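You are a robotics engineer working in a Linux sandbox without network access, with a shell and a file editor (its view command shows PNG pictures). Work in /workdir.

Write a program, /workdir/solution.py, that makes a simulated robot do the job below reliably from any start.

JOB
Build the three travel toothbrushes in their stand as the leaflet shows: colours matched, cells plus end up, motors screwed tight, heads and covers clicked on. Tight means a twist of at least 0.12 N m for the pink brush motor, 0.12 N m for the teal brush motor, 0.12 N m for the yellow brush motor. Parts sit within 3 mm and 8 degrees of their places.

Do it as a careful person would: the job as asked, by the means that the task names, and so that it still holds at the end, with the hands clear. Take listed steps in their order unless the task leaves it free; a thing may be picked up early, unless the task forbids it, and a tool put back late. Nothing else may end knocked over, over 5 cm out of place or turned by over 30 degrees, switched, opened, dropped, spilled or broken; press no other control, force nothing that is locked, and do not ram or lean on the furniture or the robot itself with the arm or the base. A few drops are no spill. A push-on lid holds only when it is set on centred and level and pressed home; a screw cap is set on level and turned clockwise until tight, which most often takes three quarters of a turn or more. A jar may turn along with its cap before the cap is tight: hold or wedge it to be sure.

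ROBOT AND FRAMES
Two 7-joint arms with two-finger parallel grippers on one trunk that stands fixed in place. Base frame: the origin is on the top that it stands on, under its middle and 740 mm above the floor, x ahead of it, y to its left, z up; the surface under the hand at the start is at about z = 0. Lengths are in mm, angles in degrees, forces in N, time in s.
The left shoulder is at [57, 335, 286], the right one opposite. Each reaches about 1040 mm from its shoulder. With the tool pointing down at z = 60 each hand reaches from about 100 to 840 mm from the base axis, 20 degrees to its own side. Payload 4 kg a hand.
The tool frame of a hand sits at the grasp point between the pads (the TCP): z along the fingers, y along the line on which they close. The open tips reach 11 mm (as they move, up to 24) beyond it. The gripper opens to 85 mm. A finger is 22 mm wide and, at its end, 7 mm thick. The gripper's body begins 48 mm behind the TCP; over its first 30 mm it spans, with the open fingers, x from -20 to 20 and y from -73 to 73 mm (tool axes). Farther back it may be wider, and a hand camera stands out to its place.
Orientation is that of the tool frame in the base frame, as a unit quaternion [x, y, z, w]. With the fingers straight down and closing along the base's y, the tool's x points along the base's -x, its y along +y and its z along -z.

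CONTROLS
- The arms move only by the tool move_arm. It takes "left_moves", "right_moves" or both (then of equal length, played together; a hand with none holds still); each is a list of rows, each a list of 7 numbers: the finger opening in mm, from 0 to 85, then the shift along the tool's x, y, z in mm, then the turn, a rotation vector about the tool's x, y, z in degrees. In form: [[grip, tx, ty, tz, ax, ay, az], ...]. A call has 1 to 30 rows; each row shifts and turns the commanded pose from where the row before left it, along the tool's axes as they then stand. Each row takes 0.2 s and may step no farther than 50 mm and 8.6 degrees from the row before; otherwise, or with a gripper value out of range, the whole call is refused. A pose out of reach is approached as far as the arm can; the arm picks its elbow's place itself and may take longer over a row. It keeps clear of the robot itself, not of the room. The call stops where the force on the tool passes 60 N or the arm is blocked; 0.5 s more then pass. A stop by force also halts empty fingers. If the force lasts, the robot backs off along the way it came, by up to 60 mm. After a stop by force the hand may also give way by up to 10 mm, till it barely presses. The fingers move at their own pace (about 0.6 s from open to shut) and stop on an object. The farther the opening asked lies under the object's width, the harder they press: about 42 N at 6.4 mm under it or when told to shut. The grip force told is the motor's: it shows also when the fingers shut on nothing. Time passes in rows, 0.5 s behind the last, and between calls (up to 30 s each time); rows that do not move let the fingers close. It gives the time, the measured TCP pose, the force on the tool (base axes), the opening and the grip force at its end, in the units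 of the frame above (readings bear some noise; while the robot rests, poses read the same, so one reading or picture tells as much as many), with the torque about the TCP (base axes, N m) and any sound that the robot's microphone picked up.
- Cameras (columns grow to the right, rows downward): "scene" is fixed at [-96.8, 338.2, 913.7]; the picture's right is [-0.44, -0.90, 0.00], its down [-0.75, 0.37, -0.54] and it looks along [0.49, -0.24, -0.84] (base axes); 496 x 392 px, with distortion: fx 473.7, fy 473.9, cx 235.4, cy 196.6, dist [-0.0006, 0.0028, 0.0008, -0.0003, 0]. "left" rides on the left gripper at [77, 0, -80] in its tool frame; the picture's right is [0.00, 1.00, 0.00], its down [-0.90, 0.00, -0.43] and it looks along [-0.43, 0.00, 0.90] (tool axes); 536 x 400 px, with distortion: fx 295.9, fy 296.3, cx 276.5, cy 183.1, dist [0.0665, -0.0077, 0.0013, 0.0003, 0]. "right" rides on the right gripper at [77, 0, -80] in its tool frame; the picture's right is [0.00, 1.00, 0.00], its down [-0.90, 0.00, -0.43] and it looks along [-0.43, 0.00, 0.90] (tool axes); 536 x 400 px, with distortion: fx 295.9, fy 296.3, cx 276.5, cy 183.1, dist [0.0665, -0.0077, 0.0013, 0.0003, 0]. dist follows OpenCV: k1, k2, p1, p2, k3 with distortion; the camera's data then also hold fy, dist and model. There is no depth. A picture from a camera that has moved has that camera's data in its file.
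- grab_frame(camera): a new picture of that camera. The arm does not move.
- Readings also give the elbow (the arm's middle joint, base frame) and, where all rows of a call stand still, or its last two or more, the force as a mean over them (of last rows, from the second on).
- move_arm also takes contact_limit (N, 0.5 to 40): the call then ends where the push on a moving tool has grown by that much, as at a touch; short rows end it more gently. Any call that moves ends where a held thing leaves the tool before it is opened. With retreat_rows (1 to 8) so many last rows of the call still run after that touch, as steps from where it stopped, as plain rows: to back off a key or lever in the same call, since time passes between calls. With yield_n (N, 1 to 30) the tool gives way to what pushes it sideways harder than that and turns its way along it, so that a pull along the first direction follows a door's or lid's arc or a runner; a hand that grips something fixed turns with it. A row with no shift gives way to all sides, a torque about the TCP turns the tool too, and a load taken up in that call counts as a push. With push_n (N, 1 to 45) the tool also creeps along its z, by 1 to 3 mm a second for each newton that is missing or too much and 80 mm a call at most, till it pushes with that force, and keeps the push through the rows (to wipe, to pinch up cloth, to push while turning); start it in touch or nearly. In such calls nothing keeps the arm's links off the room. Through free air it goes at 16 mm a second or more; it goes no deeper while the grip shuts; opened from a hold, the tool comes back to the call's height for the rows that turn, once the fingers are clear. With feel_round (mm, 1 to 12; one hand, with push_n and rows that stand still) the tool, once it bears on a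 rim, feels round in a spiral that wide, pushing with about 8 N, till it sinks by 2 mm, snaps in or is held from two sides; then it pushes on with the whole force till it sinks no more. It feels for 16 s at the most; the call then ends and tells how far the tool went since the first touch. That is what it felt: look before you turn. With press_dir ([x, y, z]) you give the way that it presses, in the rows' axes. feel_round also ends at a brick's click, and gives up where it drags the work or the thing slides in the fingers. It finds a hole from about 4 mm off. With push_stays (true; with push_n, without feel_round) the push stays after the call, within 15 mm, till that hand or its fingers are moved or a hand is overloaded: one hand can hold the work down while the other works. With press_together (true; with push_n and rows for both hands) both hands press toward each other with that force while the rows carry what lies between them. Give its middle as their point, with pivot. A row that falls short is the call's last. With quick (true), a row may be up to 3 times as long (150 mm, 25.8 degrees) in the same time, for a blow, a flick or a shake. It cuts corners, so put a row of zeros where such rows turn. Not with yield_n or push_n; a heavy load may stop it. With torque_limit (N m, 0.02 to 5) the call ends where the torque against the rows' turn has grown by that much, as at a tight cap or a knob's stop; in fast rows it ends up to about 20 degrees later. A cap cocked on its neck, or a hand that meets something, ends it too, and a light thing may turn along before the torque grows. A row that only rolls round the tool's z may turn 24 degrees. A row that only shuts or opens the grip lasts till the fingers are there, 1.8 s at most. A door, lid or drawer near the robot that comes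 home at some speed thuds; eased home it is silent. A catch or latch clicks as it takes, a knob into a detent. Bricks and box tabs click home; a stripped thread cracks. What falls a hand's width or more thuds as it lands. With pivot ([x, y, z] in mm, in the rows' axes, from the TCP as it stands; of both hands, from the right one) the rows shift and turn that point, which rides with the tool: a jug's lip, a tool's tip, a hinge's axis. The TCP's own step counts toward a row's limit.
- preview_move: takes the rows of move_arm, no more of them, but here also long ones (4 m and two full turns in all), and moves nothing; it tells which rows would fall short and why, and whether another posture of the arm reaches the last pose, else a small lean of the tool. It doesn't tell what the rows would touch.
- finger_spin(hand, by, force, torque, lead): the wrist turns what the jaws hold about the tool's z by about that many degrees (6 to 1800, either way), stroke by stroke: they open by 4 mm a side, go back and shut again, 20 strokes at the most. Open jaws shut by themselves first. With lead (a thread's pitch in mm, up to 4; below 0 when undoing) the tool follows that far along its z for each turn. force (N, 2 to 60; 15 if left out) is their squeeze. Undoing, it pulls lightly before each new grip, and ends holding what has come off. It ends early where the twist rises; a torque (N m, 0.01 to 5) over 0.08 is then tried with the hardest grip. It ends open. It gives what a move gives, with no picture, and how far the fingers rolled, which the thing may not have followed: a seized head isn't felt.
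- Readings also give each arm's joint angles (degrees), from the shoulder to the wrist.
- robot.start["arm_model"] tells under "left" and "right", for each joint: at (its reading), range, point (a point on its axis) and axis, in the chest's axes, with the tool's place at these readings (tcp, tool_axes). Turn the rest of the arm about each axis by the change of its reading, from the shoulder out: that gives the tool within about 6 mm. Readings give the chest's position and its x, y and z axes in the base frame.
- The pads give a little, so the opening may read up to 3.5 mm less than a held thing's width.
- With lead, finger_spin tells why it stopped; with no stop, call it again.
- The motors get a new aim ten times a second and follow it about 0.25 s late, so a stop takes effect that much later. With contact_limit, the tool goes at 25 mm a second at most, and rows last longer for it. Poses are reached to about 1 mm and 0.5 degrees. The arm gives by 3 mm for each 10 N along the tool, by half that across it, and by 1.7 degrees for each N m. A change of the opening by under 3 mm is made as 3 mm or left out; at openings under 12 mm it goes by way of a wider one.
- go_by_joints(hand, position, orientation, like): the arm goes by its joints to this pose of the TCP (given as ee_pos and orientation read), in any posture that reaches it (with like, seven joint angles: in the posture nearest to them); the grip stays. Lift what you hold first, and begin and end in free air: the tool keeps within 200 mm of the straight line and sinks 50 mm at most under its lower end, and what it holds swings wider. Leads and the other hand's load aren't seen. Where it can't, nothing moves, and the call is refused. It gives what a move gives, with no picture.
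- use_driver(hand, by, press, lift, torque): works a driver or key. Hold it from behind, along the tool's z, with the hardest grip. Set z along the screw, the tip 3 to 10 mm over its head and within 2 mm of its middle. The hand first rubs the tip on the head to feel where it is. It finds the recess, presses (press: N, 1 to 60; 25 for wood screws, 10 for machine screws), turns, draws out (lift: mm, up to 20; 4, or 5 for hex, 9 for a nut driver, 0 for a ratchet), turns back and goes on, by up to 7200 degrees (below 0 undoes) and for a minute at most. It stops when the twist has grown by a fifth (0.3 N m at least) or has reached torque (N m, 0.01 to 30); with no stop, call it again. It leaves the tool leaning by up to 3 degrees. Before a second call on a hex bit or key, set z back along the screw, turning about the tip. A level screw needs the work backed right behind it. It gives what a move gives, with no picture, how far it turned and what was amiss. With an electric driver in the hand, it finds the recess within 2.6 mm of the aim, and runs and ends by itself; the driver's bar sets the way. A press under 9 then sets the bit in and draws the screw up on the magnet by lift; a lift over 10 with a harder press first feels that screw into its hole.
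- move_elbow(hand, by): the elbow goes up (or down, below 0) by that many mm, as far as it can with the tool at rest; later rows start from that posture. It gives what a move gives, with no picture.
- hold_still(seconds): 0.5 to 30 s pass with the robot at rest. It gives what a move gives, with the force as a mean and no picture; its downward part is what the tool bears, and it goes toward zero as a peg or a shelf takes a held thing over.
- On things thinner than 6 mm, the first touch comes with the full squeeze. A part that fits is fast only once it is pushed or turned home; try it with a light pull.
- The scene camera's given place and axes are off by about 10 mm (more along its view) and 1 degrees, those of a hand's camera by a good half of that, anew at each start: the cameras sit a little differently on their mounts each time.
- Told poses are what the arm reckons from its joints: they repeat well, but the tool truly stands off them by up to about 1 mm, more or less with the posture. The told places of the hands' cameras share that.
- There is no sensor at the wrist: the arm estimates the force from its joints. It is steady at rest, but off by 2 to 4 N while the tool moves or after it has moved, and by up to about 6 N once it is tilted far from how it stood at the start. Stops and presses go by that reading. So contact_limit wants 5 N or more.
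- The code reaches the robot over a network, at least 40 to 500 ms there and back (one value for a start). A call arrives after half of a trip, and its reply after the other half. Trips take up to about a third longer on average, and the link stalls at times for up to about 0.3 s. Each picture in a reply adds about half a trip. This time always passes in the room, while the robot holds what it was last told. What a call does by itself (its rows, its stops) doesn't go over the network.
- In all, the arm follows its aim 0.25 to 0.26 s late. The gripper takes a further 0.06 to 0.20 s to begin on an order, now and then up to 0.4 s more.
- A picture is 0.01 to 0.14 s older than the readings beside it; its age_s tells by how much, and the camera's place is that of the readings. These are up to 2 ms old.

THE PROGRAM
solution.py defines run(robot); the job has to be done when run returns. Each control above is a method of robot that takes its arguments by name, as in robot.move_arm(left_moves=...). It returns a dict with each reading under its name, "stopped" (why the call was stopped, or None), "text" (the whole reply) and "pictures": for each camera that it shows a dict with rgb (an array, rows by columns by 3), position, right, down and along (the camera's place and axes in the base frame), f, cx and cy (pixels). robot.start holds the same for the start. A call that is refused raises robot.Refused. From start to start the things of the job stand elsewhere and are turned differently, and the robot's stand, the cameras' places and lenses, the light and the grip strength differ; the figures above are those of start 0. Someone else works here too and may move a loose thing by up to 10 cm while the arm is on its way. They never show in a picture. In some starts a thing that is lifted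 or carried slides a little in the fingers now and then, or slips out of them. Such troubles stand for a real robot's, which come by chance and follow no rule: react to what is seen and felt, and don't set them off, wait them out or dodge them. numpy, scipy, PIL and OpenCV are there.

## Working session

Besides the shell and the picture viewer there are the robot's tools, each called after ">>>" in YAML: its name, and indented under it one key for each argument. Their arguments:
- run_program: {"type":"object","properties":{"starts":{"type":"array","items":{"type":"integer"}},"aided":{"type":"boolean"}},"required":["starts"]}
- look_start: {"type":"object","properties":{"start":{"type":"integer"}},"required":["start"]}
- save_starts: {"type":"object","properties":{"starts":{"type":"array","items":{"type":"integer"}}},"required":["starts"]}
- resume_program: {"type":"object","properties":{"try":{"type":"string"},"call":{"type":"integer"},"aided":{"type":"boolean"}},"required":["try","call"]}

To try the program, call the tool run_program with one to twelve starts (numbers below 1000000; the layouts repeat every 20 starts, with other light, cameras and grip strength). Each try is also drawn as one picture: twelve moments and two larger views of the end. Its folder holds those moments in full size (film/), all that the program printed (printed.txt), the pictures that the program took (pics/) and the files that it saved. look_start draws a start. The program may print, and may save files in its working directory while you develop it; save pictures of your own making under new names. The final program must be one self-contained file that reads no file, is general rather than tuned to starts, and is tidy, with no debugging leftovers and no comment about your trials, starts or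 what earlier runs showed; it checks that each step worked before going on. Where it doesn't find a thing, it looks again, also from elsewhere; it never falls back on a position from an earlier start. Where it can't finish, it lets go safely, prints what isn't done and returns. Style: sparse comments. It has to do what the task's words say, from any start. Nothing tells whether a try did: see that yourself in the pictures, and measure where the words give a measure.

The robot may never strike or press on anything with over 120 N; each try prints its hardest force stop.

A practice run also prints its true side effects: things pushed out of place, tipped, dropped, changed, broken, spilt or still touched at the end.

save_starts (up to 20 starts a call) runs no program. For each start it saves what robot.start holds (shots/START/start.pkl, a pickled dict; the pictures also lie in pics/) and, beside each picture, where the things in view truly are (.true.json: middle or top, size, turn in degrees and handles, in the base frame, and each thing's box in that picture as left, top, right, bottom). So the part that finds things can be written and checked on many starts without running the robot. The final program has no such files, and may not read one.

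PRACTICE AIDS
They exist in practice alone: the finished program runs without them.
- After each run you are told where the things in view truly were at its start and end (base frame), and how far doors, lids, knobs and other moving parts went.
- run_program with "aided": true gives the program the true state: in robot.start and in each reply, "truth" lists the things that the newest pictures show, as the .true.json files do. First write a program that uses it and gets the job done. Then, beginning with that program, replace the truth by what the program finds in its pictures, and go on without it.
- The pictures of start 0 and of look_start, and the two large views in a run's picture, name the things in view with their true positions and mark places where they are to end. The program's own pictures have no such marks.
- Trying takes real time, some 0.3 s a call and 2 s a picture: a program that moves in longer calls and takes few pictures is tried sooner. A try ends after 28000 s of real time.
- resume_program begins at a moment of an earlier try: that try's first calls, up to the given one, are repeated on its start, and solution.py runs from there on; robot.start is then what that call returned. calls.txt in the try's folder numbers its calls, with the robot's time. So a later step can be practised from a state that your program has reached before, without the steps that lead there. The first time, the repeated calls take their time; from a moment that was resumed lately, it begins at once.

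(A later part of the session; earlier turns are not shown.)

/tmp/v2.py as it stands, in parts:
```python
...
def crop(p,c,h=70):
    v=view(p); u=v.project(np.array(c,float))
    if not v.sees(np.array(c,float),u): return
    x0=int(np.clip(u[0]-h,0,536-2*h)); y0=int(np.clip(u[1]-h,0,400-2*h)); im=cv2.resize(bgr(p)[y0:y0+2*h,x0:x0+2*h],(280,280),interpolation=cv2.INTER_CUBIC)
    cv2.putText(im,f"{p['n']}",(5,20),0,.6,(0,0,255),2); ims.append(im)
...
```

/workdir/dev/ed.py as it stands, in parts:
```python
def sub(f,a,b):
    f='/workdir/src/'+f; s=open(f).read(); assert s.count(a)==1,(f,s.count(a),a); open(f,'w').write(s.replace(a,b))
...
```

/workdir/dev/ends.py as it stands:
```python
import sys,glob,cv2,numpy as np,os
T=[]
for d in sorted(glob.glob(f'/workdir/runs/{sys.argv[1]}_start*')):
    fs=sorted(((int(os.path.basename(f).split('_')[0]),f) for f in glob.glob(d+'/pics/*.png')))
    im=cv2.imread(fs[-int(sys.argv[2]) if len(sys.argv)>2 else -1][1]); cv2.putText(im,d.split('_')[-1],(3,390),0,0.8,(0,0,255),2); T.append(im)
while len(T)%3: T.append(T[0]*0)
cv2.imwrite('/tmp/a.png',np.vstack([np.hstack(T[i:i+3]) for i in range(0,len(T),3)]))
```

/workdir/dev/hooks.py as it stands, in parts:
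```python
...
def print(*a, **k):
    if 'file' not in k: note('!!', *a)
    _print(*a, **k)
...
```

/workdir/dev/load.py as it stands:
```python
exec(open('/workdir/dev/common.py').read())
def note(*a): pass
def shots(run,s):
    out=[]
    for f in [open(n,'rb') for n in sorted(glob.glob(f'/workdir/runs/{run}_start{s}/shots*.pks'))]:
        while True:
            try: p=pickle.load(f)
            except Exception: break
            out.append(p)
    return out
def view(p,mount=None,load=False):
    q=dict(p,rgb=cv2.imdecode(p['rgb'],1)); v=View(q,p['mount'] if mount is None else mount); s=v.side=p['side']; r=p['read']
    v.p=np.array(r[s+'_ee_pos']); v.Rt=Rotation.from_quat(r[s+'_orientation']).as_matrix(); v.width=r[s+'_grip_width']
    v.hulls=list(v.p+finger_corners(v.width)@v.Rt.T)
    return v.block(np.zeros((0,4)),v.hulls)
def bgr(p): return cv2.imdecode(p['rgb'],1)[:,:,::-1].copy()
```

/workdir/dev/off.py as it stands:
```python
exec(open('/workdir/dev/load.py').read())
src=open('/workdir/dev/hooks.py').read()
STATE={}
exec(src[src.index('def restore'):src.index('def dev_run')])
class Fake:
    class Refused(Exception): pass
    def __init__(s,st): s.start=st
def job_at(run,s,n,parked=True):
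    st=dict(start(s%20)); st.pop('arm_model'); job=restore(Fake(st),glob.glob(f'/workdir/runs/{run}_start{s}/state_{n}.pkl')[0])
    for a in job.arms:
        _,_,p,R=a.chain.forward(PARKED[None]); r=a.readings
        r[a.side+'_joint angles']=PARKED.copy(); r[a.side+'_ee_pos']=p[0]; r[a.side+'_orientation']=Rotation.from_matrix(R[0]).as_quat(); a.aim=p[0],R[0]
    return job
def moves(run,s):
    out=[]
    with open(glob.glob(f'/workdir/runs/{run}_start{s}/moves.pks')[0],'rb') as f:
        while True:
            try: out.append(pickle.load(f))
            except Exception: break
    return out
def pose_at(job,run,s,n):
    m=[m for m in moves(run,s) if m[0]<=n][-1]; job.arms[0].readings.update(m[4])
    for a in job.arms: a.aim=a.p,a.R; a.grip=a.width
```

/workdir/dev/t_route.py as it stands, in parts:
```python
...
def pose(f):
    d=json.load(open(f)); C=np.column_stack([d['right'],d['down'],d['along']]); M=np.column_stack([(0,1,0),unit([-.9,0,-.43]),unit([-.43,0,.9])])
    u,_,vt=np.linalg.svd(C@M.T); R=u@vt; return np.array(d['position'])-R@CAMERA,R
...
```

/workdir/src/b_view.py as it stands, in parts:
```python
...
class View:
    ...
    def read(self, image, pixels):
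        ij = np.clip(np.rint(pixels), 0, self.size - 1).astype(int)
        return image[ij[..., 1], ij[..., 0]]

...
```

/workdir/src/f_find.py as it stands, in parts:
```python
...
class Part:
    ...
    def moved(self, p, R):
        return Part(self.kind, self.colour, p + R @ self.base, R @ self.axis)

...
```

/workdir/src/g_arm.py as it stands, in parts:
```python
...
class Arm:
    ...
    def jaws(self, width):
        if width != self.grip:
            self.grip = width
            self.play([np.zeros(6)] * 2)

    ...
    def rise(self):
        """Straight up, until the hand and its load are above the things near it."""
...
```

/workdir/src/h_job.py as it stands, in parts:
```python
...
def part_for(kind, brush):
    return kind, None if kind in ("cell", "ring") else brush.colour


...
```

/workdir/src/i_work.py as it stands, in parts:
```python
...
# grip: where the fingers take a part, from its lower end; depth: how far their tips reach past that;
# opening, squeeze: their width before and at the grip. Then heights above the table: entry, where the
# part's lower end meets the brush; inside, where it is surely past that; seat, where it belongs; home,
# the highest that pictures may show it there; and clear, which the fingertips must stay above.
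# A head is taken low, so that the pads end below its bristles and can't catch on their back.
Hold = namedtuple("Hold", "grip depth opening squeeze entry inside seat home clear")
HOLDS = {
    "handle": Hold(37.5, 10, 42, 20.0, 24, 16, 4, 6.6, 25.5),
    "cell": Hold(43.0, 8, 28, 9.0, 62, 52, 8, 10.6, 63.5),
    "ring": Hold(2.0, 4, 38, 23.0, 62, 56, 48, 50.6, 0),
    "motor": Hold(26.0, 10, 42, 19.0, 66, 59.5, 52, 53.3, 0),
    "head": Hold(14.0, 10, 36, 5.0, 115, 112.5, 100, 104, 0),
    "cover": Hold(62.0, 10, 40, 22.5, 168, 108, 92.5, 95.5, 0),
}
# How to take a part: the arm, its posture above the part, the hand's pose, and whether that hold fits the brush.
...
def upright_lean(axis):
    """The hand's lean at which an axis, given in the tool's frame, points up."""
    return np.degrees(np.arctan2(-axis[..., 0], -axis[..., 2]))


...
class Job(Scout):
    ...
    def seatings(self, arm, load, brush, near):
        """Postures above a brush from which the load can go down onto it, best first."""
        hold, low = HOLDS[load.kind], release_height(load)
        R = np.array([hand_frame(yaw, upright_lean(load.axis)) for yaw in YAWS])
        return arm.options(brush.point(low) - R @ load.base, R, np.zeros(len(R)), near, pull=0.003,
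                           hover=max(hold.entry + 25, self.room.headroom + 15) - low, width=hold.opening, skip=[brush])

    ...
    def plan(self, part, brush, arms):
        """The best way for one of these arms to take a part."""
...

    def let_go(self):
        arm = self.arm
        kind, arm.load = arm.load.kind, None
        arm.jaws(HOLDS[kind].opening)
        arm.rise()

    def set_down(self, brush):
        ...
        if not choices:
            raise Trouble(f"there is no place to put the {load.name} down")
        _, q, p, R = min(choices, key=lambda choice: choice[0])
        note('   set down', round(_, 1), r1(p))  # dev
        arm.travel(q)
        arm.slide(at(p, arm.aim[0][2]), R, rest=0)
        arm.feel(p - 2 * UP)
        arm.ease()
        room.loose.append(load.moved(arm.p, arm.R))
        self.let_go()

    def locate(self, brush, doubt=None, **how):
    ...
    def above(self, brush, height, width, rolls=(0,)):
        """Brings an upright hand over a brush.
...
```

```bash
cd /workdir && cat src/e_body.py src/h_job.py && cat dev/t_fetch.py && cat dev/ed.py
```

```text
# ---------------------------------------------------------------- the robot's body

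CAMERA = np.array([77.0, 0.0, -80.0])
LINK = 50.0
PARKED = np.array([8.0, -5.0, 0.0, 60.0, 0.0, 105.0, 90.0])
MARGINS = np.array([0.0, 1.0, 3.0, 3.0, 4.0, 4.0, 5.0, 5.0, 5.0])


def tip_reach(width):
    """How far the fingertips stand beyond the TCP."""
    return np.sqrt(57.0 ** 2 - (width / 2 - 5.5) ** 2) - 32.8


def hand_boxes(width):
    """The half of the hand on the tool's +y side, as boxes: low and high x, y and z."""
    tip, y = tip_reach(width), width / 2
    return np.array([
        [(-11, 11), (y, y + 8), (tip - 20, tip)],
        [(-12, 12), (y, y + 15), (tip - 38, tip - 20)],
        [(-14, 14), (y + 3, y + 32), (tip - 60, tip - 38)],
        [(-20, 20), (y + 6, max(66, y + 32)), (-52, tip - 60)],
        [(-20, 20), (0, 73), (-105, -48)],
        [(-40, 40), (0, 45), (-160, -78)],
        [(60, 102), (0, 15), (-112, -72)],
        [(30, 90), (0, 8), (-145, -100)],
        [(0, 90), (0, 46), (-170, -140)],
    ], float)


def finger_corners(width):
    corners = np.array([lattice(*box) for box in hand_boxes(width)[:3]])
    return np.concatenate([corners, corners * [1, -1, 1]])


def mast():
    """The post between the arms."""
    foot = [circle(np.zeros(3), UP, z, 39, 24)[0] for z in (12, 30)]
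    plate = lattice(np.linspace(-101, 57, 18), np.linspace(-22, 22, 6), [94])
    return np.vstack([balls(foot, 12.0), balls([0, 0, 55], 42.0), balls(plate, 10.0),
                      rod((-8, 0, 100), (-200, 0, 900), 22.0)])


def link_points(chain, q):
    """Points along the middle of the upper arm, the forearm and the wrist."""
    points, _, tcp, tool = chain.forward(q)
    joints = [np.broadcast_to(chain.shoulder, tcp.shape), points[:, 3], points[:, 5], tcp - 170 * tool[:, :, 2]]
    links = zip(joints, joints[1:], (9, 7, 3))
    return np.concatenate([np.linspace(a, b, count + 1, axis=1)[:, 1:] for a, b, count in links], 1)


def hand_gaps(p, R, width, load, spheres, walls, most=40.0):
    """For poses of a hand with its load: the gap to spheres and walls, and its lowest point's height."""
    boxes = hand_boxes(width)
    middles, halves, radii = boxes.mean(2), np.diff(boxes)[..., 0] / 2, MARGINS
    if load is not None:
        held = load.spheres()[::2]
        held[:, 1] = abs(held[:, 1])
        middles, halves = np.vstack([middles, held[:, :3]]), np.vstack([halves, 0 * held[:, :3]])
        radii = np.r_[radii, held[:, 3]]

    def farthest(direction):
        d = direction @ R
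        d[:, 1] = abs(d[:, 1])
        return p @ direction + (d @ middles.T + abs(d) @ halves.T + radii).max(1)

    gap = np.min([np.full(len(p), most)] + [offset - farthest(normal) for normal, offset in walls], 0)
    i, j = np.nonzero(cdist(p - 55 * R[:, :, 2], spheres[:, :3]) - spheres[:, 3] < 150 + most)
    local = np.einsum("nk,nkl->nl", spheres[j, :3] - p[i], R[i]).astype(np.float32)
    local[:, 1] = abs(local[:, 1])
    pairs = np.full(len(i), np.inf, np.float32)
    for middle, half, radius in zip(np.float32(middles), np.float32(halves), np.float32(radii)):
        out = np.maximum(abs(local - middle) - half, 0)
        pairs = np.minimum(pairs, np.sqrt(np.einsum("nk,nk->n", out, out)) - radius)
    np.minimum.at(gap, i, pairs - spheres[j, 3])
    return gap, -farthest(-UP)


# ---------------------------------------------------------------- getting to know the table

# Places and headings from which the left hand surveys the table; the right hand takes their mirror images.
LOOKOUTS = ((580, 130, 0), (580, 190, -90), (430, 130, 180), (200, 200, 180), (230, 220, -90), (330, 250, 90),
            (300, 150, 0))
STEPS = ("handle", "cell", "ring", "motor", "head", "cover")


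def part_for(kind, brush):
    return kind, None if kind in ("cell", "ring") else brush.colour


class Scout:
    def __init__(self, robot):
        self.room, readings = Room(), dict(robot.start)
        self.arms = self.room.arms = [Arm(robot, side, self.room, readings) for side in ("left", "right")]
        self.room.busy = self.arms[0]
        self.surveys = 0
        self.mishaps = (Trouble, robot.Refused, ValueError)
        body = np.vstack([arm.spheres() for arm in self.arms])
        for normal, least in (((0, 1, 0), 400), ((0, -1, 0), 400), ((1, 0, 0), 720)):
            self.room.walls.append((np.array(normal, float), max(least, (body[:, :3] @ normal + body[:, 3]).max())))

    arm = property(lambda self: self.room.busy)

    def willing(self):
        """The arms, the one at work first unless it has been balked more often."""
        return sorted(self.arms, key=lambda arm: (arm.balks, arm is not self.arm))

    def use(self, arm):
        for other in self.arms:
            if other is not arm:
                self.room.busy = other
                other.park()
        self.room.busy = arm
        return arm

    def survey(self):
        """Pictures of the whole table from both hands; each survey looks from other places."""
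        rng, views = np.random.default_rng(self.surveys), []
        for arm in self.willing():
            self.use(arm).jaws(85)
            sign = np.sign(arm.chain.shoulder[1])
            left = list(np.array(LOOKOUTS) + bool(self.surveys) * rng.uniform(-1, 1, (len(LOOKOUTS), 3)) * (70, 70, 35))
            while left:
                poses = [(n, (x, sign * y, 400 + up), hand_frame(sign * yaw + off, lean),
                          abs(off) / 20 + up / 60 + lean / 15)
                         for n, (x, y, yaw) in enumerate(left)
                         for off, up, lean in itertools.product((-20, 0, 20), (0, 50), (0, 15))]
                numbers, p, R, cost = map(np.array, zip(*poses))
                found = arm.options(p, R, cost, arm.q, least=self.room.headroom, pull=0.02)
                if not found:
                    break
                left.pop(numbers[found[0][2]])
                with suppress(Balk):
                    views.append(arm.look_from([option[1] for option in found]))
        self.surveys += 1
        return views

    def mask(self, views, *spheres):
        for view in views:
            view.remount(view.arm.mount).block(np.vstack((view.robot,) + spheres), view.hulls, margin=8)

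    def furnish(self, views):
        """Finds the stand, the leaflet, the wall behind it and the clutter; tells whether it could."""
        room = self.room
        self.mask(views, mast())
        score, room.stand = max((find_stand([view], (380, 0), 380) for view in views),
                                key=lambda found: found[0], default=(0, None))
        if score < 0.25:
            return False
        for arm in self.arms:
            arm.mount = calibrate([v for v in views if v.arm is arm], room.stand, arm.mount)[0]
        self.mask(views, mast())
        leaflet = find_leaflet(views)
        note('furnish', round(score, 2), leaflet is not None and r1(leaflet, 0))  # dev
        if leaflet is None:
            return False
        face = unit(np.cross(leaflet[1] - leaflet[0], leaflet[2] - leaflet[0]))
        sheet = slab(leaflet - 9 * face * np.sign(face[2]), 12.0)
        self.mask(views, mast(), sheet)
        room.fixtures = np.vstack([mast(), sheet, find_clutter(views)])
        back = heading(90.0 * round(bearing(leaflet[2] - leaflet[0]) / 90))
        room.walls = [(back, max((leaflet @ back).max() + 30, 400))]
        return True

    def circle_stand(self, arm, taken):
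        """Pictures of the stand from all round, the hand turned otherwise than in those taken before."""
        views = []
        for ranges, slant in (((170, 220), 12), ((250,), 45)) * 3:
            found = arm.viewpoints(self.room.stand.middle, (), arm.q, ranges, slant, size=40)
            if found:
                costs, postures, _ = map(np.array, zip(*found))
                sides = arm.chain.forward(postures)[3][:, :, 1]
                alike = sum(np.maximum(sides @ view.told[:, 0], 0) ** 2 for view in taken + views)
                with suppress(Balk):
                    views.append(arm.look_from(postures[np.argsort(costs + 4 * alike)]))
        return views

    def calibrate(self, arm, views):
        """Learns from the stand how a hand's camera sits; gives the pictures taken for that."""
        room, own, close = self.room, [view for view in views if view.arm is arm], []
        self.use(arm)
        for _ in range(3):
            close += self.circle_stand(arm, close)
            arm.mount, room.stand, misfit = calibrate(own + close, room.stand, arm.mount)
            note(arm.side, 'mount', r1(arm.mount, 2), r1(room.stand.middle, 2), r1(room.stand.yaw), round(misfit, 2))  # dev
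            if misfit < 2:
                return close
        raise Trouble(f"the {arm.side} hand's pictures of the stand don't agree")

    def missing(self):
        """The parts that are neither on a brush nor in a hand."""
        wanted = [part_for(kind, brush) for brush in self.room.brushes for kind in STEPS if kind not in brush.heights]
        for arm in self.arms:
            if arm.load is not None:
                wanted.remove((arm.load.kind, arm.load.colour))
        return wanted

    def search(self, views):
        """Finds the boards and the loose parts in a survey's pictures."""
        room = self.room
        self.mask(views, room.fixtures, *(brush.spheres() for brush in room.brushes))
        boards = find_boards(views)
        unseen = [old for old in room.boards if all(norm(old.middle - new.middle) > 130 for new in boards)]
        room.boards = boards + unseen
        wanted = self.missing()
        found = find_parts(views, wanted, room, (400, 0), 600, known=room.loose)
        for part in found:
            wanted.remove((part.kind, part.colour))
        room.loose = found + [p for p in room.loose if (p.kind, p.colour) in wanted and not any(map(p.overlaps, found))]
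        note('search: boards', len(room.boards), 'missing', wanted, 'weak', [(p.name, round(p.score, 2)) for p in found if p.score < 0.6])  # dev

    def look_again(self):
        views = self.survey()
        self.mask(views, self.room.fixtures)
        score, stand = find_stand(views, self.room.stand.middle, 240)
        if score > 0.2 and norm(stand.middle - self.room.stand.middle) + abs(stand.yaw - self.room.stand.yaw) > 5:
            self.room.put_stand(stand)
        self.search(views)

    def prepare(self):
        room = self.room
        for arm in self.arms:
            arm.slide(at(arm.p, 400), rest=0)
        views = []
        while not self.furnish(views):
            if self.surveys > 2:
                raise Trouble("the stand or the leaflet isn't to be seen")
            views += self.survey()
        room.headroom = 100.0
        for arm in self.arms[::-1]:
            views += self.calibrate(arm, views)
        room.brushes = [Brush(room.stand.order[k], room.stand.socket(room.stand.order[k])) for k in (1, 0, 2)]
        self.search(views)
        room.headroom = 82.0
# planning-only Monte Carlo of fetch: random dropped poses
exec(open('/workdir/dev/off.py').read())
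seed=int(sys.argv[1]); rng=np.random.default_rng(seed); N=int(sys.argv[2])
runs=[d.split('/')[-1].split('_start') for d in sorted(glob.glob('/workdir/runs/029_*')+glob.glob('/workdir/runs/030_*'))]
def setq(a,q):
    _,_,p,R=a.chain.forward(q[None]); r=a.readings
    r[a.side+'_joint angles']=q.copy(); r[a.side+'_ee_pos']=p[0]; r[a.side+'_orientation']=Rotation.from_matrix(R[0]).as_quat(); a.aim=p[0],R[0]
def slide(a,p,R=None,**k):
    q,_=a.shifted(a.q[None],p-a.p); q,_=a.chain.follow(q,p[None],(a.R if R is None else R)[None]); setq(a,q[0]); return False
def jaws(a,w): a.grip=w; a.readings[a.side+'_grip_width']=w
Arm.slide=slide; Arm.jaws=jaws; Arm.leg=lambda a,q: setq(a,q); Arm.play=lambda a,*x,**k: False; Arm.look=lambda a,*x,**k: None
Job.refind=lambda s,part,v:(part,True)
def pick(s,part,q,p,R):
    a=s.arm; a.travel(q); a.slide(p,R); a.jaws(HOLDS[part.kind].squeeze); s.room.loose.remove(part); a.load=in_hand(part,a.p,a.R)
    a.load.base[1],a.load.axis=0,unit(a.load.axis*(1,0,1)); a.rise(); LOG.append(f'pick {part.kind} L{upright_lean(a.load.axis):.0f}')
Job.pick=pick
def note(*a):
    if 'shove' in a[0] or 'set down' in a[0]: LOG.append(a[0].strip())
for it in range(N):
    run,s=runs[rng.integers(len(runs))]; s=int(s)
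    ns=sorted(int(f.split('_')[-1][:-4]) for f in glob.glob(f'/workdir/runs/{run}_start{s}/state_*.pkl'))
    i=rng.integers(18); job=job_at(run,s,ns[i]); room=job.room; kind=STEPS[i//3]; brush=room.brushes[i%3]
    old=[p for p in room.loose if (p.kind,p.colour)==part_for(kind,brush)]
    room.loose=[p for p in room.loose if p not in old]; sh=SHAPES[kind]
    mode=rng.choice(['lie','roll','roll','up','down']) if kind in('handle','cell','cover') else 'up' if kind=='ring' else rng.choice(['lie','roll'])
    T=room.spheres(job.arms[0]); gap=lambda p:(cdist(p.spheres()[:,:3],T[:,:3])-p.spheres()[:,3:]-T[:,3]).min()
    while True:
        ax=UP if mode=='up' else -UP if mode=='down' else heading(rng.uniform(0,360))
        z={'up':sh.middle,'down':sh.length-sh.middle}.get(mode,sh.radius)
        m=np.array([rng.uniform(120,700),rng.uniform(-330,330),z]); part=Part(*part_for(kind,brush),m-sh.middle*ax,ax)
        over=T[(norm(T[:,:2]-m[:2])<40)&(T[:,2]>100)&(T[:,3]<15)]
        if gap(part)>0 and not len(over) and all(m@n<o-200 for n,o in room.walls): break
    if mode=='roll':
        d=np.cross(UP,ax)*3
        for k in range(120):
            nx=part.moved(d,np.eye(3))
            if gap(nx)<-1 or not(-50<nx.middle[0]<850 and abs(nx.middle[1])<450): break
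            part=nx
    room.loose.append(part); LOG=[]; t=time.time(); res='FAIL'
    for job.setbacks in range(1,4):
        try:
            job.recover(brush); job.fetch(kind,brush); job.seating(brush); res='ok'; break
        except job.mishaps as e: LOG.append('!'+str(e)[:50]); job.arm.balks+=isinstance(e,Balk)
    if res!='ok' or len(LOG)>1: print(res,run,s,ns[i],kind,mode,r1(part.middle,0),round(bearing(ax)),LOG[:9],round(time.time()-t),flush=True)
    else: print('ok',flush=True)
def sub(f,a,b):
    f='/workdir/src/'+f; s=open(f).read(); assert s.count(a)==1,(f,s.count(a),a); open(f,'w').write(s.replace(a,b))
def between(f,a,b,new):
    f='/workdir/src/'+f; s=open(f).read(); assert s.count(a)==1,(f,a); i=s.index(a); j=s.index(b,i+len(a)) if b else len(s); open(f,'w').write(s[:i]+new+s[j:])
```

```bash
cd /workdir && cp solution.py /tmp/diag_old.py && cat /tmp/diag_old.py | head -50
```

```text
import numpy as np
from scipy.spatial.transform import Rotation
def run(robot):
    S=dict(robot.start); side='left'
    def show(tag,r,cams=('left','scene')):
        print(tag,r[side+'_ee_pos'],r[side+'_contact_force'],r[side+'_grip_width'],r['stopped'],[x[:100] for x in r['text'].split('\n') if 'sound' in x or 'heard' in x])
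        for c in cams: T=robot.grab_frame(camera=c).get('truth') or []
        print('    ',[(t['name'].split()[-1],t['centre'],t['tilt'],t['yaw']) for t in T if 'pink' in t['name'] and 'head' in t['name']])
    R=Rotation.from_quat(S[side+'_orientation']).as_matrix(); print(np.round(R,2).tolist(),S[side+'_joint angles'])
    show('start',S)
    r=robot.move_arm(left_moves=[[36,0,0,0,0,0,0]]*2); show('open',r)
    for tag,row in (('wider',[48,0,0,0,0,0,0]),('roll',[48,0,0,0,0,0,20]),('rollback',[48,0,0,0,0,0,-20]),('x+',[48,6,0,0,0,0,0]),('x-',[48,-12,0,0,0,0,0]),('x0',[48,6,0,0,0,0,0]),('down',[48,0,0,4,0,0,0]),('up',[48,0,0,-12,0,0,0]),('up',[48,0,0,-8,0,0,0])):
        show(tag,robot.move_arm(left_moves=[row]))
    raise SystemExit
```

```bash
cd /workdir && python3 - <<'PY'
exec(open('dev/ed.py').read())
sub('i_work.py','''# opening, squeeze: their width before and at the grip. Then heights above the table: entry, where the
# part's lower end meets the brush; inside, where it is surely past that; seat, where it belongs; home,
# the highest that pictures may show it there; and clear, which the fingertips must stay above.
# A head is taken low, so that the pads end below its bristles and can't catch on their back.
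Hold = namedtuple("Hold", "grip depth opening squeeze entry inside seat home clear")
HOLDS = {
    "handle": Hold(37.5, 10, 42, 20.0, 24, 16, 4, 6.6, 25.5),
    "cell": Hold(43.0, 8, 28, 9.0, 62, 52, 8, 10.6, 63.5),
    "ring": Hold(2.0, 4, 38, 23.0, 62, 56, 48, 50.6, 0),
    "motor": Hold(26.0, 10, 42, 19.0, 66, 59.5, 52, 53.3, 0),
    "head": Hold(14.0, 10, 36, 5.0, 115, 112.5, 100, 104, 0),
    "cover": Hold(62.0, 10, 40, 22.5, 168, 108, 92.5, 95.5, 0),
}''','''# opening, squeeze, release: their width before, at and after the grip. Then heights above the table: entry,
# where the part's lower end meets the brush; inside, where it is surely past that; seat, where it belongs;
# home, the highest that pictures may show it there; and clear, which the fingertips must stay above.
# A head is taken low and released wide, so that the fingers can't catch on the back of its bristles.
Hold = namedtuple("Hold", "grip depth opening squeeze release entry inside seat home clear")
HOLDS = {
    "handle": Hold(37.5, 10, 42, 20.0, 42, 24, 16, 4, 6.6, 25.5),
    "cell": Hold(43.0, 8, 28, 9.0, 28, 62, 52, 8, 10.6, 63.5),
    "ring": Hold(2.0, 4, 38, 23.0, 38, 62, 56, 48, 50.6, 0),
    "motor": Hold(26.0, 10, 42, 19.0, 42, 66, 59.5, 52, 53.3, 0),
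    "head": Hold(14.0, 10, 36, 5.0, 60, 115, 112.5, 100, 104, 0),
    "cover": Hold(62.0, 10, 40, 22.5, 40, 168, 108, 92.5, 95.5, 0),
}''')
sub('i_work.py','- low, width=hold.opening, skip=[brush])','- low, width=hold.release, skip=[brush])')
sub('i_work.py','''    def let_go(self):
        arm = self.arm
        kind, arm.load = arm.load.kind, None
        arm.jaws(HOLDS[kind].opening)
        arm.rise()
''','''    def let_go(self, width):
        self.arm.load = None
        self.arm.jaws(width)
        self.arm.rise()
''')
sub('i_work.py','''        room.loose.append(load.moved(arm.p, arm.R))
        self.let_go()''','''        room.loose.append(load.moved(arm.p, arm.R))
        self.let_go(HOLDS[load.kind].opening)''')
sub('i_work.py','''            self.let_go()
            self.examine''','''            self.let_go(hold.release)
            self.examine''')
PY
cat > solution.py <<'EOF'
import numpy as np
from scipy.spatial.transform import Rotation
def run(robot):
    S=dict(robot.start); side='left'
    def show(tag,r,cams=('left','scene')):
        print(tag,r[side+'_ee_pos'],r[side+'_contact_force'],r[side+'_grip_width'],r['stopped'],[x[:100] for x in r['text'].split('\n') if 'sound' in x or 'heard' in x])
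        for c in cams: T=robot.grab_frame(camera=c).get('truth') or []
        print('    ',[(t['name'].split()[-1],t['centre'],t['tilt'],t['yaw']) for t in T if ('pink' in t['name'] and 'head' in t['name']) or 'stand' in t['name']])
    R=Rotation.from_quat(S[side+'_orientation']).as_matrix()
    up=np.array([0,0,1.])@R
    show('start',S)
    r=robot.move_arm(left_moves=[[5,*(5.5*up),0,0,0],[5,0,0,0,0,0,0]]); show('ease',r)
    r=robot.move_arm(left_moves=[[60,0,0,0,0,0,0]]*2); show('open',r)
    for k in range(3):
        show('up',robot.move_arm(left_moves=[[60,*(18*up),0,0,0]]*(1+k)))
    raise SystemExit
EOF
```

```text
(no output)
```

>>> resume_program:
  try: "039_start230"
  call: 1061
  aided: true

```text
start 230: the program ran to its end; ended at 1903 s after 17 calls; force stops 0; side effects: none; picture: runs/041_start230/film.png
truly, at the start (base frame, mm): stone toothbrush stand middle [237.0, 5.0, 12.0], turned -102.0 degrees; pink brush handle middle [313.0, 382.0, 29.0], turned -130.0 degrees; battery cell middle [188.0, 323.0, 25.0], turned -78.0 degrees; black seal ring middle [334.0, 268.0, 19.0], turned -90.0 degrees; teal brush handle middle [475.0, 129.0, 29.0], turned -178.0 degrees; battery cell middle [280.0, 219.0, 25.0], turned 159.0 degrees; black seal ring middle [334.0, 210.0, 19.0], turned -90.0 degrees; yellow brush handle middle [483.0, -37.0, 29.0], turned 1.0 degrees; battery cell middle [370.0, 11.0, 25.0], turned -14.0 degrees; black seal ring middle [334.0, 152.0, 19.0], turned -90.0 degrees; pink brush motor middle [188.0, -356.0, 13.0], turned 80.0 degrees; pink brush head middle [315.0, -306.0, 42.0], turned -91.0 degrees; pink brush cover middle [433.0, -151.0, 13.0], turned -87.0 degrees; teal brush motor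 middle [406.0, -52.0, 13.0], turned 131.0 degrees; teal brush head middle [313.0, -364.0, 42.0], turned -91.0 degrees; teal brush cover middle [57.0, -128.0, 13.0], turned -174.0 degrees
truly, at the end (base frame, mm): stone toothbrush stand middle [245.0, 7.0, 12.0], turned -105.0 degrees; pink brush handle middle [263.0, 74.0, 33.0], turned -154.0 degrees; black seal ring middle [263.0, 74.0, 50.0], turned -79.0 degrees; teal brush handle middle [245.0, 6.0, 33.0], turned -63.0 degrees; yellow brush handle middle [228.0, -61.0, 33.0], turned -21.0 degrees; pink brush motor middle [263.0, 74.0, 83.0], turned 8.0 degrees; pink brush head middle [262.0, 75.0, 134.0], turned -69.0 degrees; pink brush cover middle [433.0, -151.0, 13.0], turned -87.0 degrees; teal brush motor middle [245.0, 6.0, 83.0], turned -177.0 degrees; teal brush head middle [245.0, 7.0, 134.0], turned -124.0 degrees; teal brush cover middle [57.0, -128.0, 13.0], turned -174.0 degrees; yellow brush motor middle [228.0, -61.0, 83.0], turned -20.0 degrees; yellow brush head middle [228.0, -61.0, 134.0], turned -109.0 degrees; yellow brush cover middle [134.0, -457.0, 13.0], turned -126.0 degrees; cell board middle [361.0, 211.0, 12.0], turned -90.0 degrees; leaflet middle [637.0, 56.0, 133.0], turned -82.0 degrees
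start [257.2, 76.5, 134.8] [-1.5, 0.8, 18.6] 12.4 None ['heard: snap']
     [('stand', [240.0, 7.0, 12.0], 0, -102.0), ('head', [257.0, 77.0, 134.0], 2, -75.0)]
ease [256.3, 77.4, 135.0] [0.6, 0.6, 6.2] 12.4 None []
     [('stand', [240.0, 7.0, 12.0], 0, -102.0), ('head', [256.0, 78.0, 134.0], 2, -75.0)]
open [256.2, 77.5, 134.9] [0.2, 1.2, 0.7] 60.4 None []
     [('stand', [245.0, 7.0, 12.0], 0, -105.0), ('head', [262.0, 75.0, 134.0], 3, -69.0)]
up [255.9, 77.9, 150.4] [1.2, 0.7, 1.5] 60.4 None []
     [('stand', [245.0, 7.0, 12.0], 0, -105.0), ('head', [262.0, 75.0, 134.0], 3, -69.0)]
up [256.0, 78.7, 187.2] [1.3, 0.3, 1.3] 60.4 None []
     [('stand', [245.0, 7.0, 12.0], 0, -105.0), ('head', [262.0, 75.0, 134.0], 3, -69.0)]
up [256.1, 78.7, 240.9] [-0.1, 1.1, 2.1] 60.4 None []
     [('stand', [245.0, 7.0, 12.0], 0, -105.0), ('head', [262.0, 75.0, 134.0], 3, -69.0)]
```

```bash
cd /workdir && dev/final.sh; cat runs/039_start230/printed.txt; sed -n 1030,1066p runs/039_start230/calls.txt | cut -c1-170; grep -n "head" src/c_fit.py src/f_find.py src/a_geom.py src/b_view.py | grep -v "heading\|ahead"; ls runs/041_start230/pics | tail -14
```

```text
2034 lines; long: []
unused: []
pink brush, handle: the pink handle has slid in the fingers
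teal brush, motor: the right hand doesn't get to its place
pink brush, head: the pink brush isn't to be seen
pink brush, head: the pink brush isn't to be seen
pink brush, head: the pink brush isn't to be seen
pink brush, head: the pink brush isn't to be seen
pink brush, head: the pink brush isn't to be seen
pink brush, head: the pink brush isn't to be seen
pink brush, head: the pink brush isn't to be seen
Stopped, as the head of the pink brush isn't in place. Not done: pink head, pink cover, teal cover, yellow cover.
1030 1851.8 s go_by_joints
1031 1853.1 s go_by_joints
1032 1854.2 s move_arm
1033 1854.3 s grab_frame
1034 1856.9 s go_by_joints
1035 1858.1 s go_by_joints
1036 1859.0 s move_arm
1037 1863.2 s move_arm
1038 1864.3 s move_arm
1039 1864.5 s grab_frame
1040 1866.0 s move_arm
1041 1866.1 s grab_frame
1042 1867.7 s move_arm
1043 1869.3 s move_arm
1044 1874.2 s go_by_joints
1045 1875.3 s move_arm
1046 1875.5 s grab_frame
1047 1877.6 s go_by_joints
1048 1878.6 s move_arm
1049 1878.8 s grab_frame
1050 1880.3 s go_by_joints
1051 1881.4 s move_arm
1052 1881.6 s grab_frame
1053 1883.3 s move_arm
1054 1884.4 s move_arm
1055 1885.9 s move_arm
1056 1887.4 s move_arm
1057 1888.7 s move_arm
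1058 1890.1 s move_arm
1059 1891.4 s move_arm
1060 1892.9 s move_arm
1061 1894.4 s move_arm
1062 1895.8 s move_arm
1063 1897.3 s move_arm
1064 1899.8 s go_by_joints
1065 1902.3 s go_by_joints
1066 1903.4 s move_arm
src/c_fit.py:26:    "head": Shape([(0, 5.7, 15, 5.8, "own"), (15, 5.8, 38, 3.0, "own"), (38, 3.0, 46, 3.0, None),
1135_scene.json
1135_scene.png
1137_left.json
1137_left.png
1138_scene.json
1138_scene.png
1140_left.json
1140_left.png
1141_scene.json
1141_scene.png
1143_left.json
1143_left.png
1144_scene.json
1144_scene.png
```

```bash
cd /workdir && sed -n 15,40p src/c_fit.py; ls runs/041_start230/pics | head; ls runs/039_start230/pics | grep -E "^1(0[3-9]|1[0-3])" | head -30
```

```text
        self.length = max((c[2] for c in cones), default=0)
        self.radius = max((max(c[1], c[3]) for c in cones if c[4]), default=0)
        self.middle = max((c[2] for c in cones if c[4]), default=0) / 2


SHAPES = {
    "socket": Shape([], [(0, 19.0, "own", 1), (0, 13.85, "own", -1)]),
    "handle": Shape([(0, 11.8, 44, 12.5, "own"), (44, 10.3, 58, 10.3, "own")], [(58, 7.7, "dark", 1)]),
    "cell": Shape([(0, 6.9, 34, 6.9, "dark"), (34, 6.9, 49, 6.9, "green"), (49, 6.9, 50, 6.9, None)]),
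    "ring": Shape([(0.6, 13.4, 3.4, 13.4, "dark")], [(2.5, 10.0, "dark", -1)]),
    "motor": Shape([(0, 12.7, 41, 12.7, "own"), (41, 10.1, 49, 10.1, None), (49, 2, 63, 2, None)]),
    "head": Shape([(0, 5.7, 15, 5.8, "own"), (15, 5.8, 38, 3.0, "own"), (38, 3.0, 46, 3.0, None),
                   (46, 8.0, 68, 8.0, None)]),
    "cover": Shape([(0, 12.8, 9, 12.8, "own"), (9, 12.6, 81, 12.6, "clear"), (81, 12.8, 84, 12.8, "own")]),
}


def circle(base, axis, height, radius, count):
    """Points round an axis, and the outward direction at each."""
    u, v = across(axis)
    a = np.linspace(0, 2 * np.pi, count, endpoint=False)[:, None]
    radial = np.cos(a) * u + np.sin(a) * v
    return base + height * axis + radius * radial, radial


def pierced(eye, points, base, axis, cone):
1128_left.json
1128_left.png
1129_scene.json
1129_scene.png
1131_left.json
1131_left.png
1132_scene.json
1132_scene.png
1134_left.json
1134_left.png
1033_left.json
1033_left.png
1036_left.json
1036_left.png
1040_left.json
1040_left.png
1044_left.json
1044_left.png
1052_left.json
1052_left.png
1054_left.json
1054_left.png
1059_left.json
1059_left.png
1063_left.json
1063_left.png
1066_left.json
1066_left.png
107_left.json
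107_left.png
1086_left.json
1086_left.png
1089_left.json
1089_left.png
1092_left.json
1092_left.png
1096_left.json
1096_left.png
1103_left.json
1103_left.png
```

```bash
cd /workdir && ls runs/039_start230/pics | grep -E "^11[0-3]._.*png" | tr '\n' ' '; python3 - <<'PY'
from PIL import Image
import glob,json
fs=sorted(glob.glob('runs/039_start230/pics/11[01]?_left.png'))[:6]+['runs/041_start230/pics/1128_left.png','runs/041_start230/pics/1134_left.png']
W=Image.new('RGB',(4*400,2*450))
for k,f in enumerate(fs):
    j=json.load(open(f[:-3]+'json')); print(f[-14:],j['position'],j['along'])
    W.paste(Image.open(f).crop((176,100,376,325+75)).resize((300,450),Image.LANCZOS),(k%4*400,k//4*450))
W.save('/tmp/a.png')
PY
```

```text
1103_left.png 1105_left.png 1110_left.png 1113_left.png 1116_left.png 1131_left.png 1134_left.png 1137_left.png /1103_left.png [277.1, -371.5, 117.0] [0.214, 0.3722, -0.9031]
/1105_left.png [277.1, -371.5, 117.1] [0.214, 0.3721, -0.9032]
/1110_left.png [198.5, 15.3, 267.8] [0.4598, 0.4629, -0.7579]
/1113_left.png [324.5, 36.3, 272.4] [0.0023, 0.431, -0.9024]
/1116_left.png [237.6, 4.1, 246.6] [0.1031, 0.4001, -0.9106]
/1128_left.png [237.7, 4.9, 216.9] [0.1068, 0.3941, -0.9128]
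/1134_left.png [237.1, 5.5, 216.4] [0.1052, 0.3981, -0.9113]
```

View /tmp/a.png

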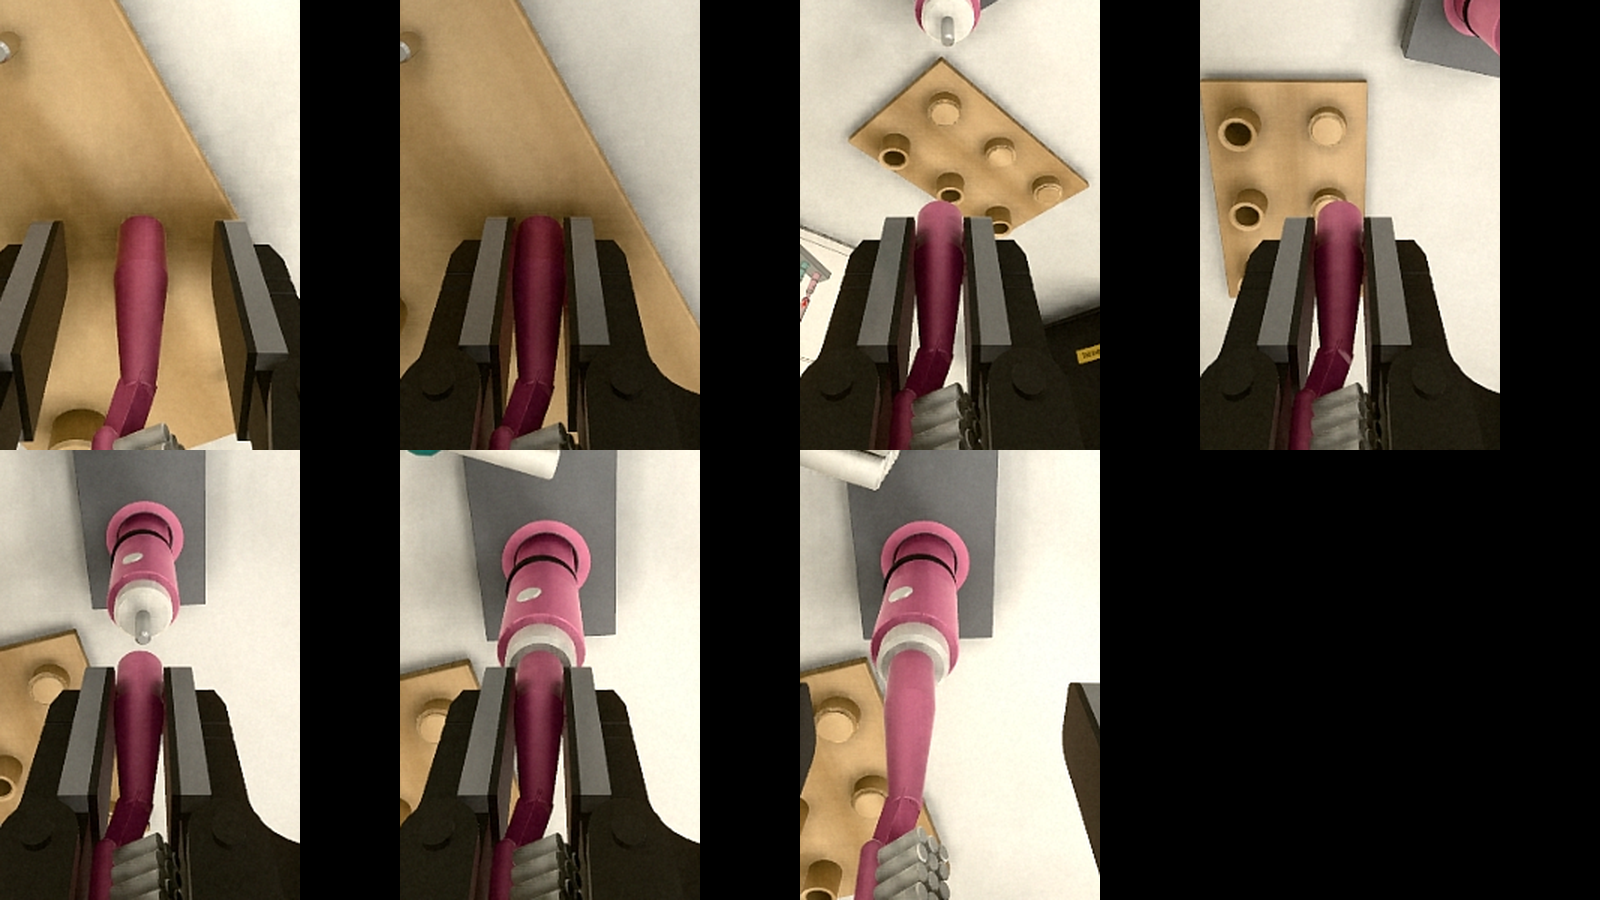

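```bash
cd /workdir && cat > dev/t_rel.py <<'EOF'
exec(open('/workdir/dev/off.py').read())
runs=[d.split('/')[-1].split('_start') for d in sorted(glob.glob('/workdir/runs/029_*')+glob.glob('/workdir/runs/030_*'))]
for run,s in runs[int(sys.argv[1])::4]:
    s=int(s); ns=sorted(int(f.split('_')[-1][:-4]) for f in glob.glob(f'/workdir/runs/{run}_start{s}/state_*.pkl')); out=[]
    for i in (12,13,14):
        if i>=len(ns): continue
        job=job_at(run,s,ns[i]); room=job.room; brush=room.brushes[i%3]
        part=[p for p in room.loose if (p.kind,p.colour)==part_for('head',brush)]
        if not part: continue
        r=[]
        for w in (36,60):
            HOLDS['head']=HOLDS['head']._replace(release=w)
            pl=job.plan(part[0],brush,job.arms); r.append((round(pl.cost,1),round(float(upright_lean(part[0].axis@pl.pose[1])))))
        out.append(r)
    print(run,s,out,flush=True)
EOF
for k in 0 1 2 3; do python3 dev/t_rel.py $k > /tmp/rel$k.txt 2>&1 & done; wait; cat /tmp/rel?.txt | sed 's/np.float64//g' | cut -c1-200
```

```text
029 103 [[((1.5), 0), ((1.5), 0)], [((1.4), 0), ((1.4), 0)], [((1.3), 0), ((1.3), 0)]]
029 112 [[((2.1), 15), ((2.1), 15)], [((1.8), 0), ((1.8), 0)], [((1.9), 15), ((1.9), 15)]]
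029 125 [[((2.0), 0), ((2.0), 0)], [((1.5), 0), ((1.5), 0)], [((1.3), 0), ((1.3), 0)]]
030 118 [[((2.3), 15), ((2.3), 15)], [((1.7), 0), ((1.7), 0)], [((1.9), 1), ((1.9), 1)]]
030 128 [[((2.2), 15), ((2.2), 15)], [((1.8), 15), ((1.8), 15)], [((2.0), 15), ((2.0), 15)]]
029 109 [[((2.3), 15), ((2.3), 15)], [((2.1), 15), ((2.1), 15)], [((2.1), 0), ((2.1), 0)]]
029 113 [[((2.2), 15), ((2.2), 15)], [((1.4), 0), ((1.4), 0)], [((1.6), 0), ((1.6), 0)]]
030 114 [[((2.0), 0), ((2.0), 0)], [((1.6), 0), ((1.6), 0)], [((1.9), 0), ((1.9), 0)]]
030 121 [[((1.8), 0), ((1.8), 0)], [((1.5), 0), ((1.5), 0)], [((1.4), 0), ((1.4), 0)]]
030 135 [[((2.5), 15), ((2.5), 15)], [((2.0), 15), ((2.0), 15)], [((2.6), 15), ((2.6), 15)]]
029 110 [[((2.6), 15), ((2.6), 15)], [((1.7), 0), ((1.7), 0)], [((1.9), 0), ((1.9), 0)]]
029 120 [[((1.9), 15), ((1.9), 15)], [((2.3), 0), ((2.3), 0)], [((1.9), 15), ((1.9), 15)]]
030 116 [[((2.2), 15), ((2.2), 15)], [((2.1), 0), ((2.1), 0)], [((2.0), 0), ((2.0), 0)]]
030 122 [[((2.3), 15), ((2.3), 15)], [((1.8), 0), ((1.8), 0)], [((1.8), 0), ((1.8), 0)]]
029 111 [[((2.1), 0), ((2.1), 0)], [((1.7), 0), ((1.7), 0)], [((1.7), 0), ((1.7), 0)]]
029 124 [[((2.6), 15), ((2.6), 15)], [((2.1), 15), ((2.1), 15)], [((2.1), 14), ((2.1), 14)]]
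030 117 [[((1.8), 15), ((1.8), 15)], [((1.2), 0), ((1.2), 0)], [((1.2), 0), ((1.2), 0)]]
030 126 [[((2.2), 15), ((2.2), 15)], [((1.8), 0), ((1.8), 0)], [((2.0), 0), ((2.0), 0)]]
```

```bash
cd /workdir && python3 dev/ends.py 039; cat dev/cells.py; ls runs/038_start227/ runs/038_start227/pics | head -30
```

```text
exec(open('/workdir/dev/load.py').read())
run=sys.argv[1]; ends=eval(sys.argv[2]); rows=[]
for s,(a,b) in ends.items():
    a,b=np.array(a,float),np.array(b,float)
    fs=sorted(((int(os.path.basename(f).split('_')[0]),f) for f in glob.glob(f'/workdir/runs/{run}_start{s}/pics/*.png')))
    row=[]; cache={}
    for col,xy in zip(('pink','teal','yellow'),(a,(a+b)/2,b)):
        best=None
        for n,f in [x for x in fs if 430<x[0]<680]:
            if not os.path.exists(f[:-4]+'.json') or 'scene' in f: continue
            d=json.load(open(f[:-4]+'.json')); top=at(xy,58); off=np.array(d['position'])-top
            if norm(off)>260 or off[2]/norm(off)<0.6: continue
            v=View(pic(f)); c=v.project(top)
            if not (40<c[0]<496 and 30<c[1]<215): continue
            h=int(22*296/norm(off)); x,y=c.astype(int)
            if y<h or x<h: continue
            w=np.s_[y-h:y+h,x-h:x+h]; k=h//3; m=np.s_[y-k:y+k,x-k:x+k]
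            ring=v.tint('black')[w].mean(); own=v.tint(col)[w].mean(); mid=((v.hsv[1][m]<0.2)&(v.hsv[2][m]>0.35)).mean()
            if own>0.15 and 0.15<mid<0.65 and v.tint(col)[m].mean()>0.1:
                sc=-norm(off)
                if best is None or sc>best[0]: best=(sc,n,v.rgb[w][:,:,::-1])
        im=cv2.resize(best[2],(170,170),interpolation=cv2.INTER_CUBIC) if best else np.zeros((170,170,3),np.uint8)
        cv2.putText(im,f"{s}:{best and best[1]}",(2,14),0,0.5,(0,0,255),1); row.append(im)
    rows.append(np.hstack(row))
while len(rows)%3: rows.append(rows[0]*0)
cv2.imwrite('/tmp/a.png',np.vstack([np.hstack(rows[i:i+3]) for i in range(0,len(rows),3)]))
runs/038_start227/:
calls.txt
film
film.png
pics
printed.txt
solution.py

runs/038_start227/pics:
000_left.json
000_left.png
000_right.json
000_right.png
000_scene.json
000_scene.png
007_left.json
007_left.png
011_left.json
011_left.png
014_left.json
014_left.png
018_left.json
018_left.png
022_left.json
022_left.png
026_left.json
026_left.png
030_left.json
030_left.png
035_right.json
```

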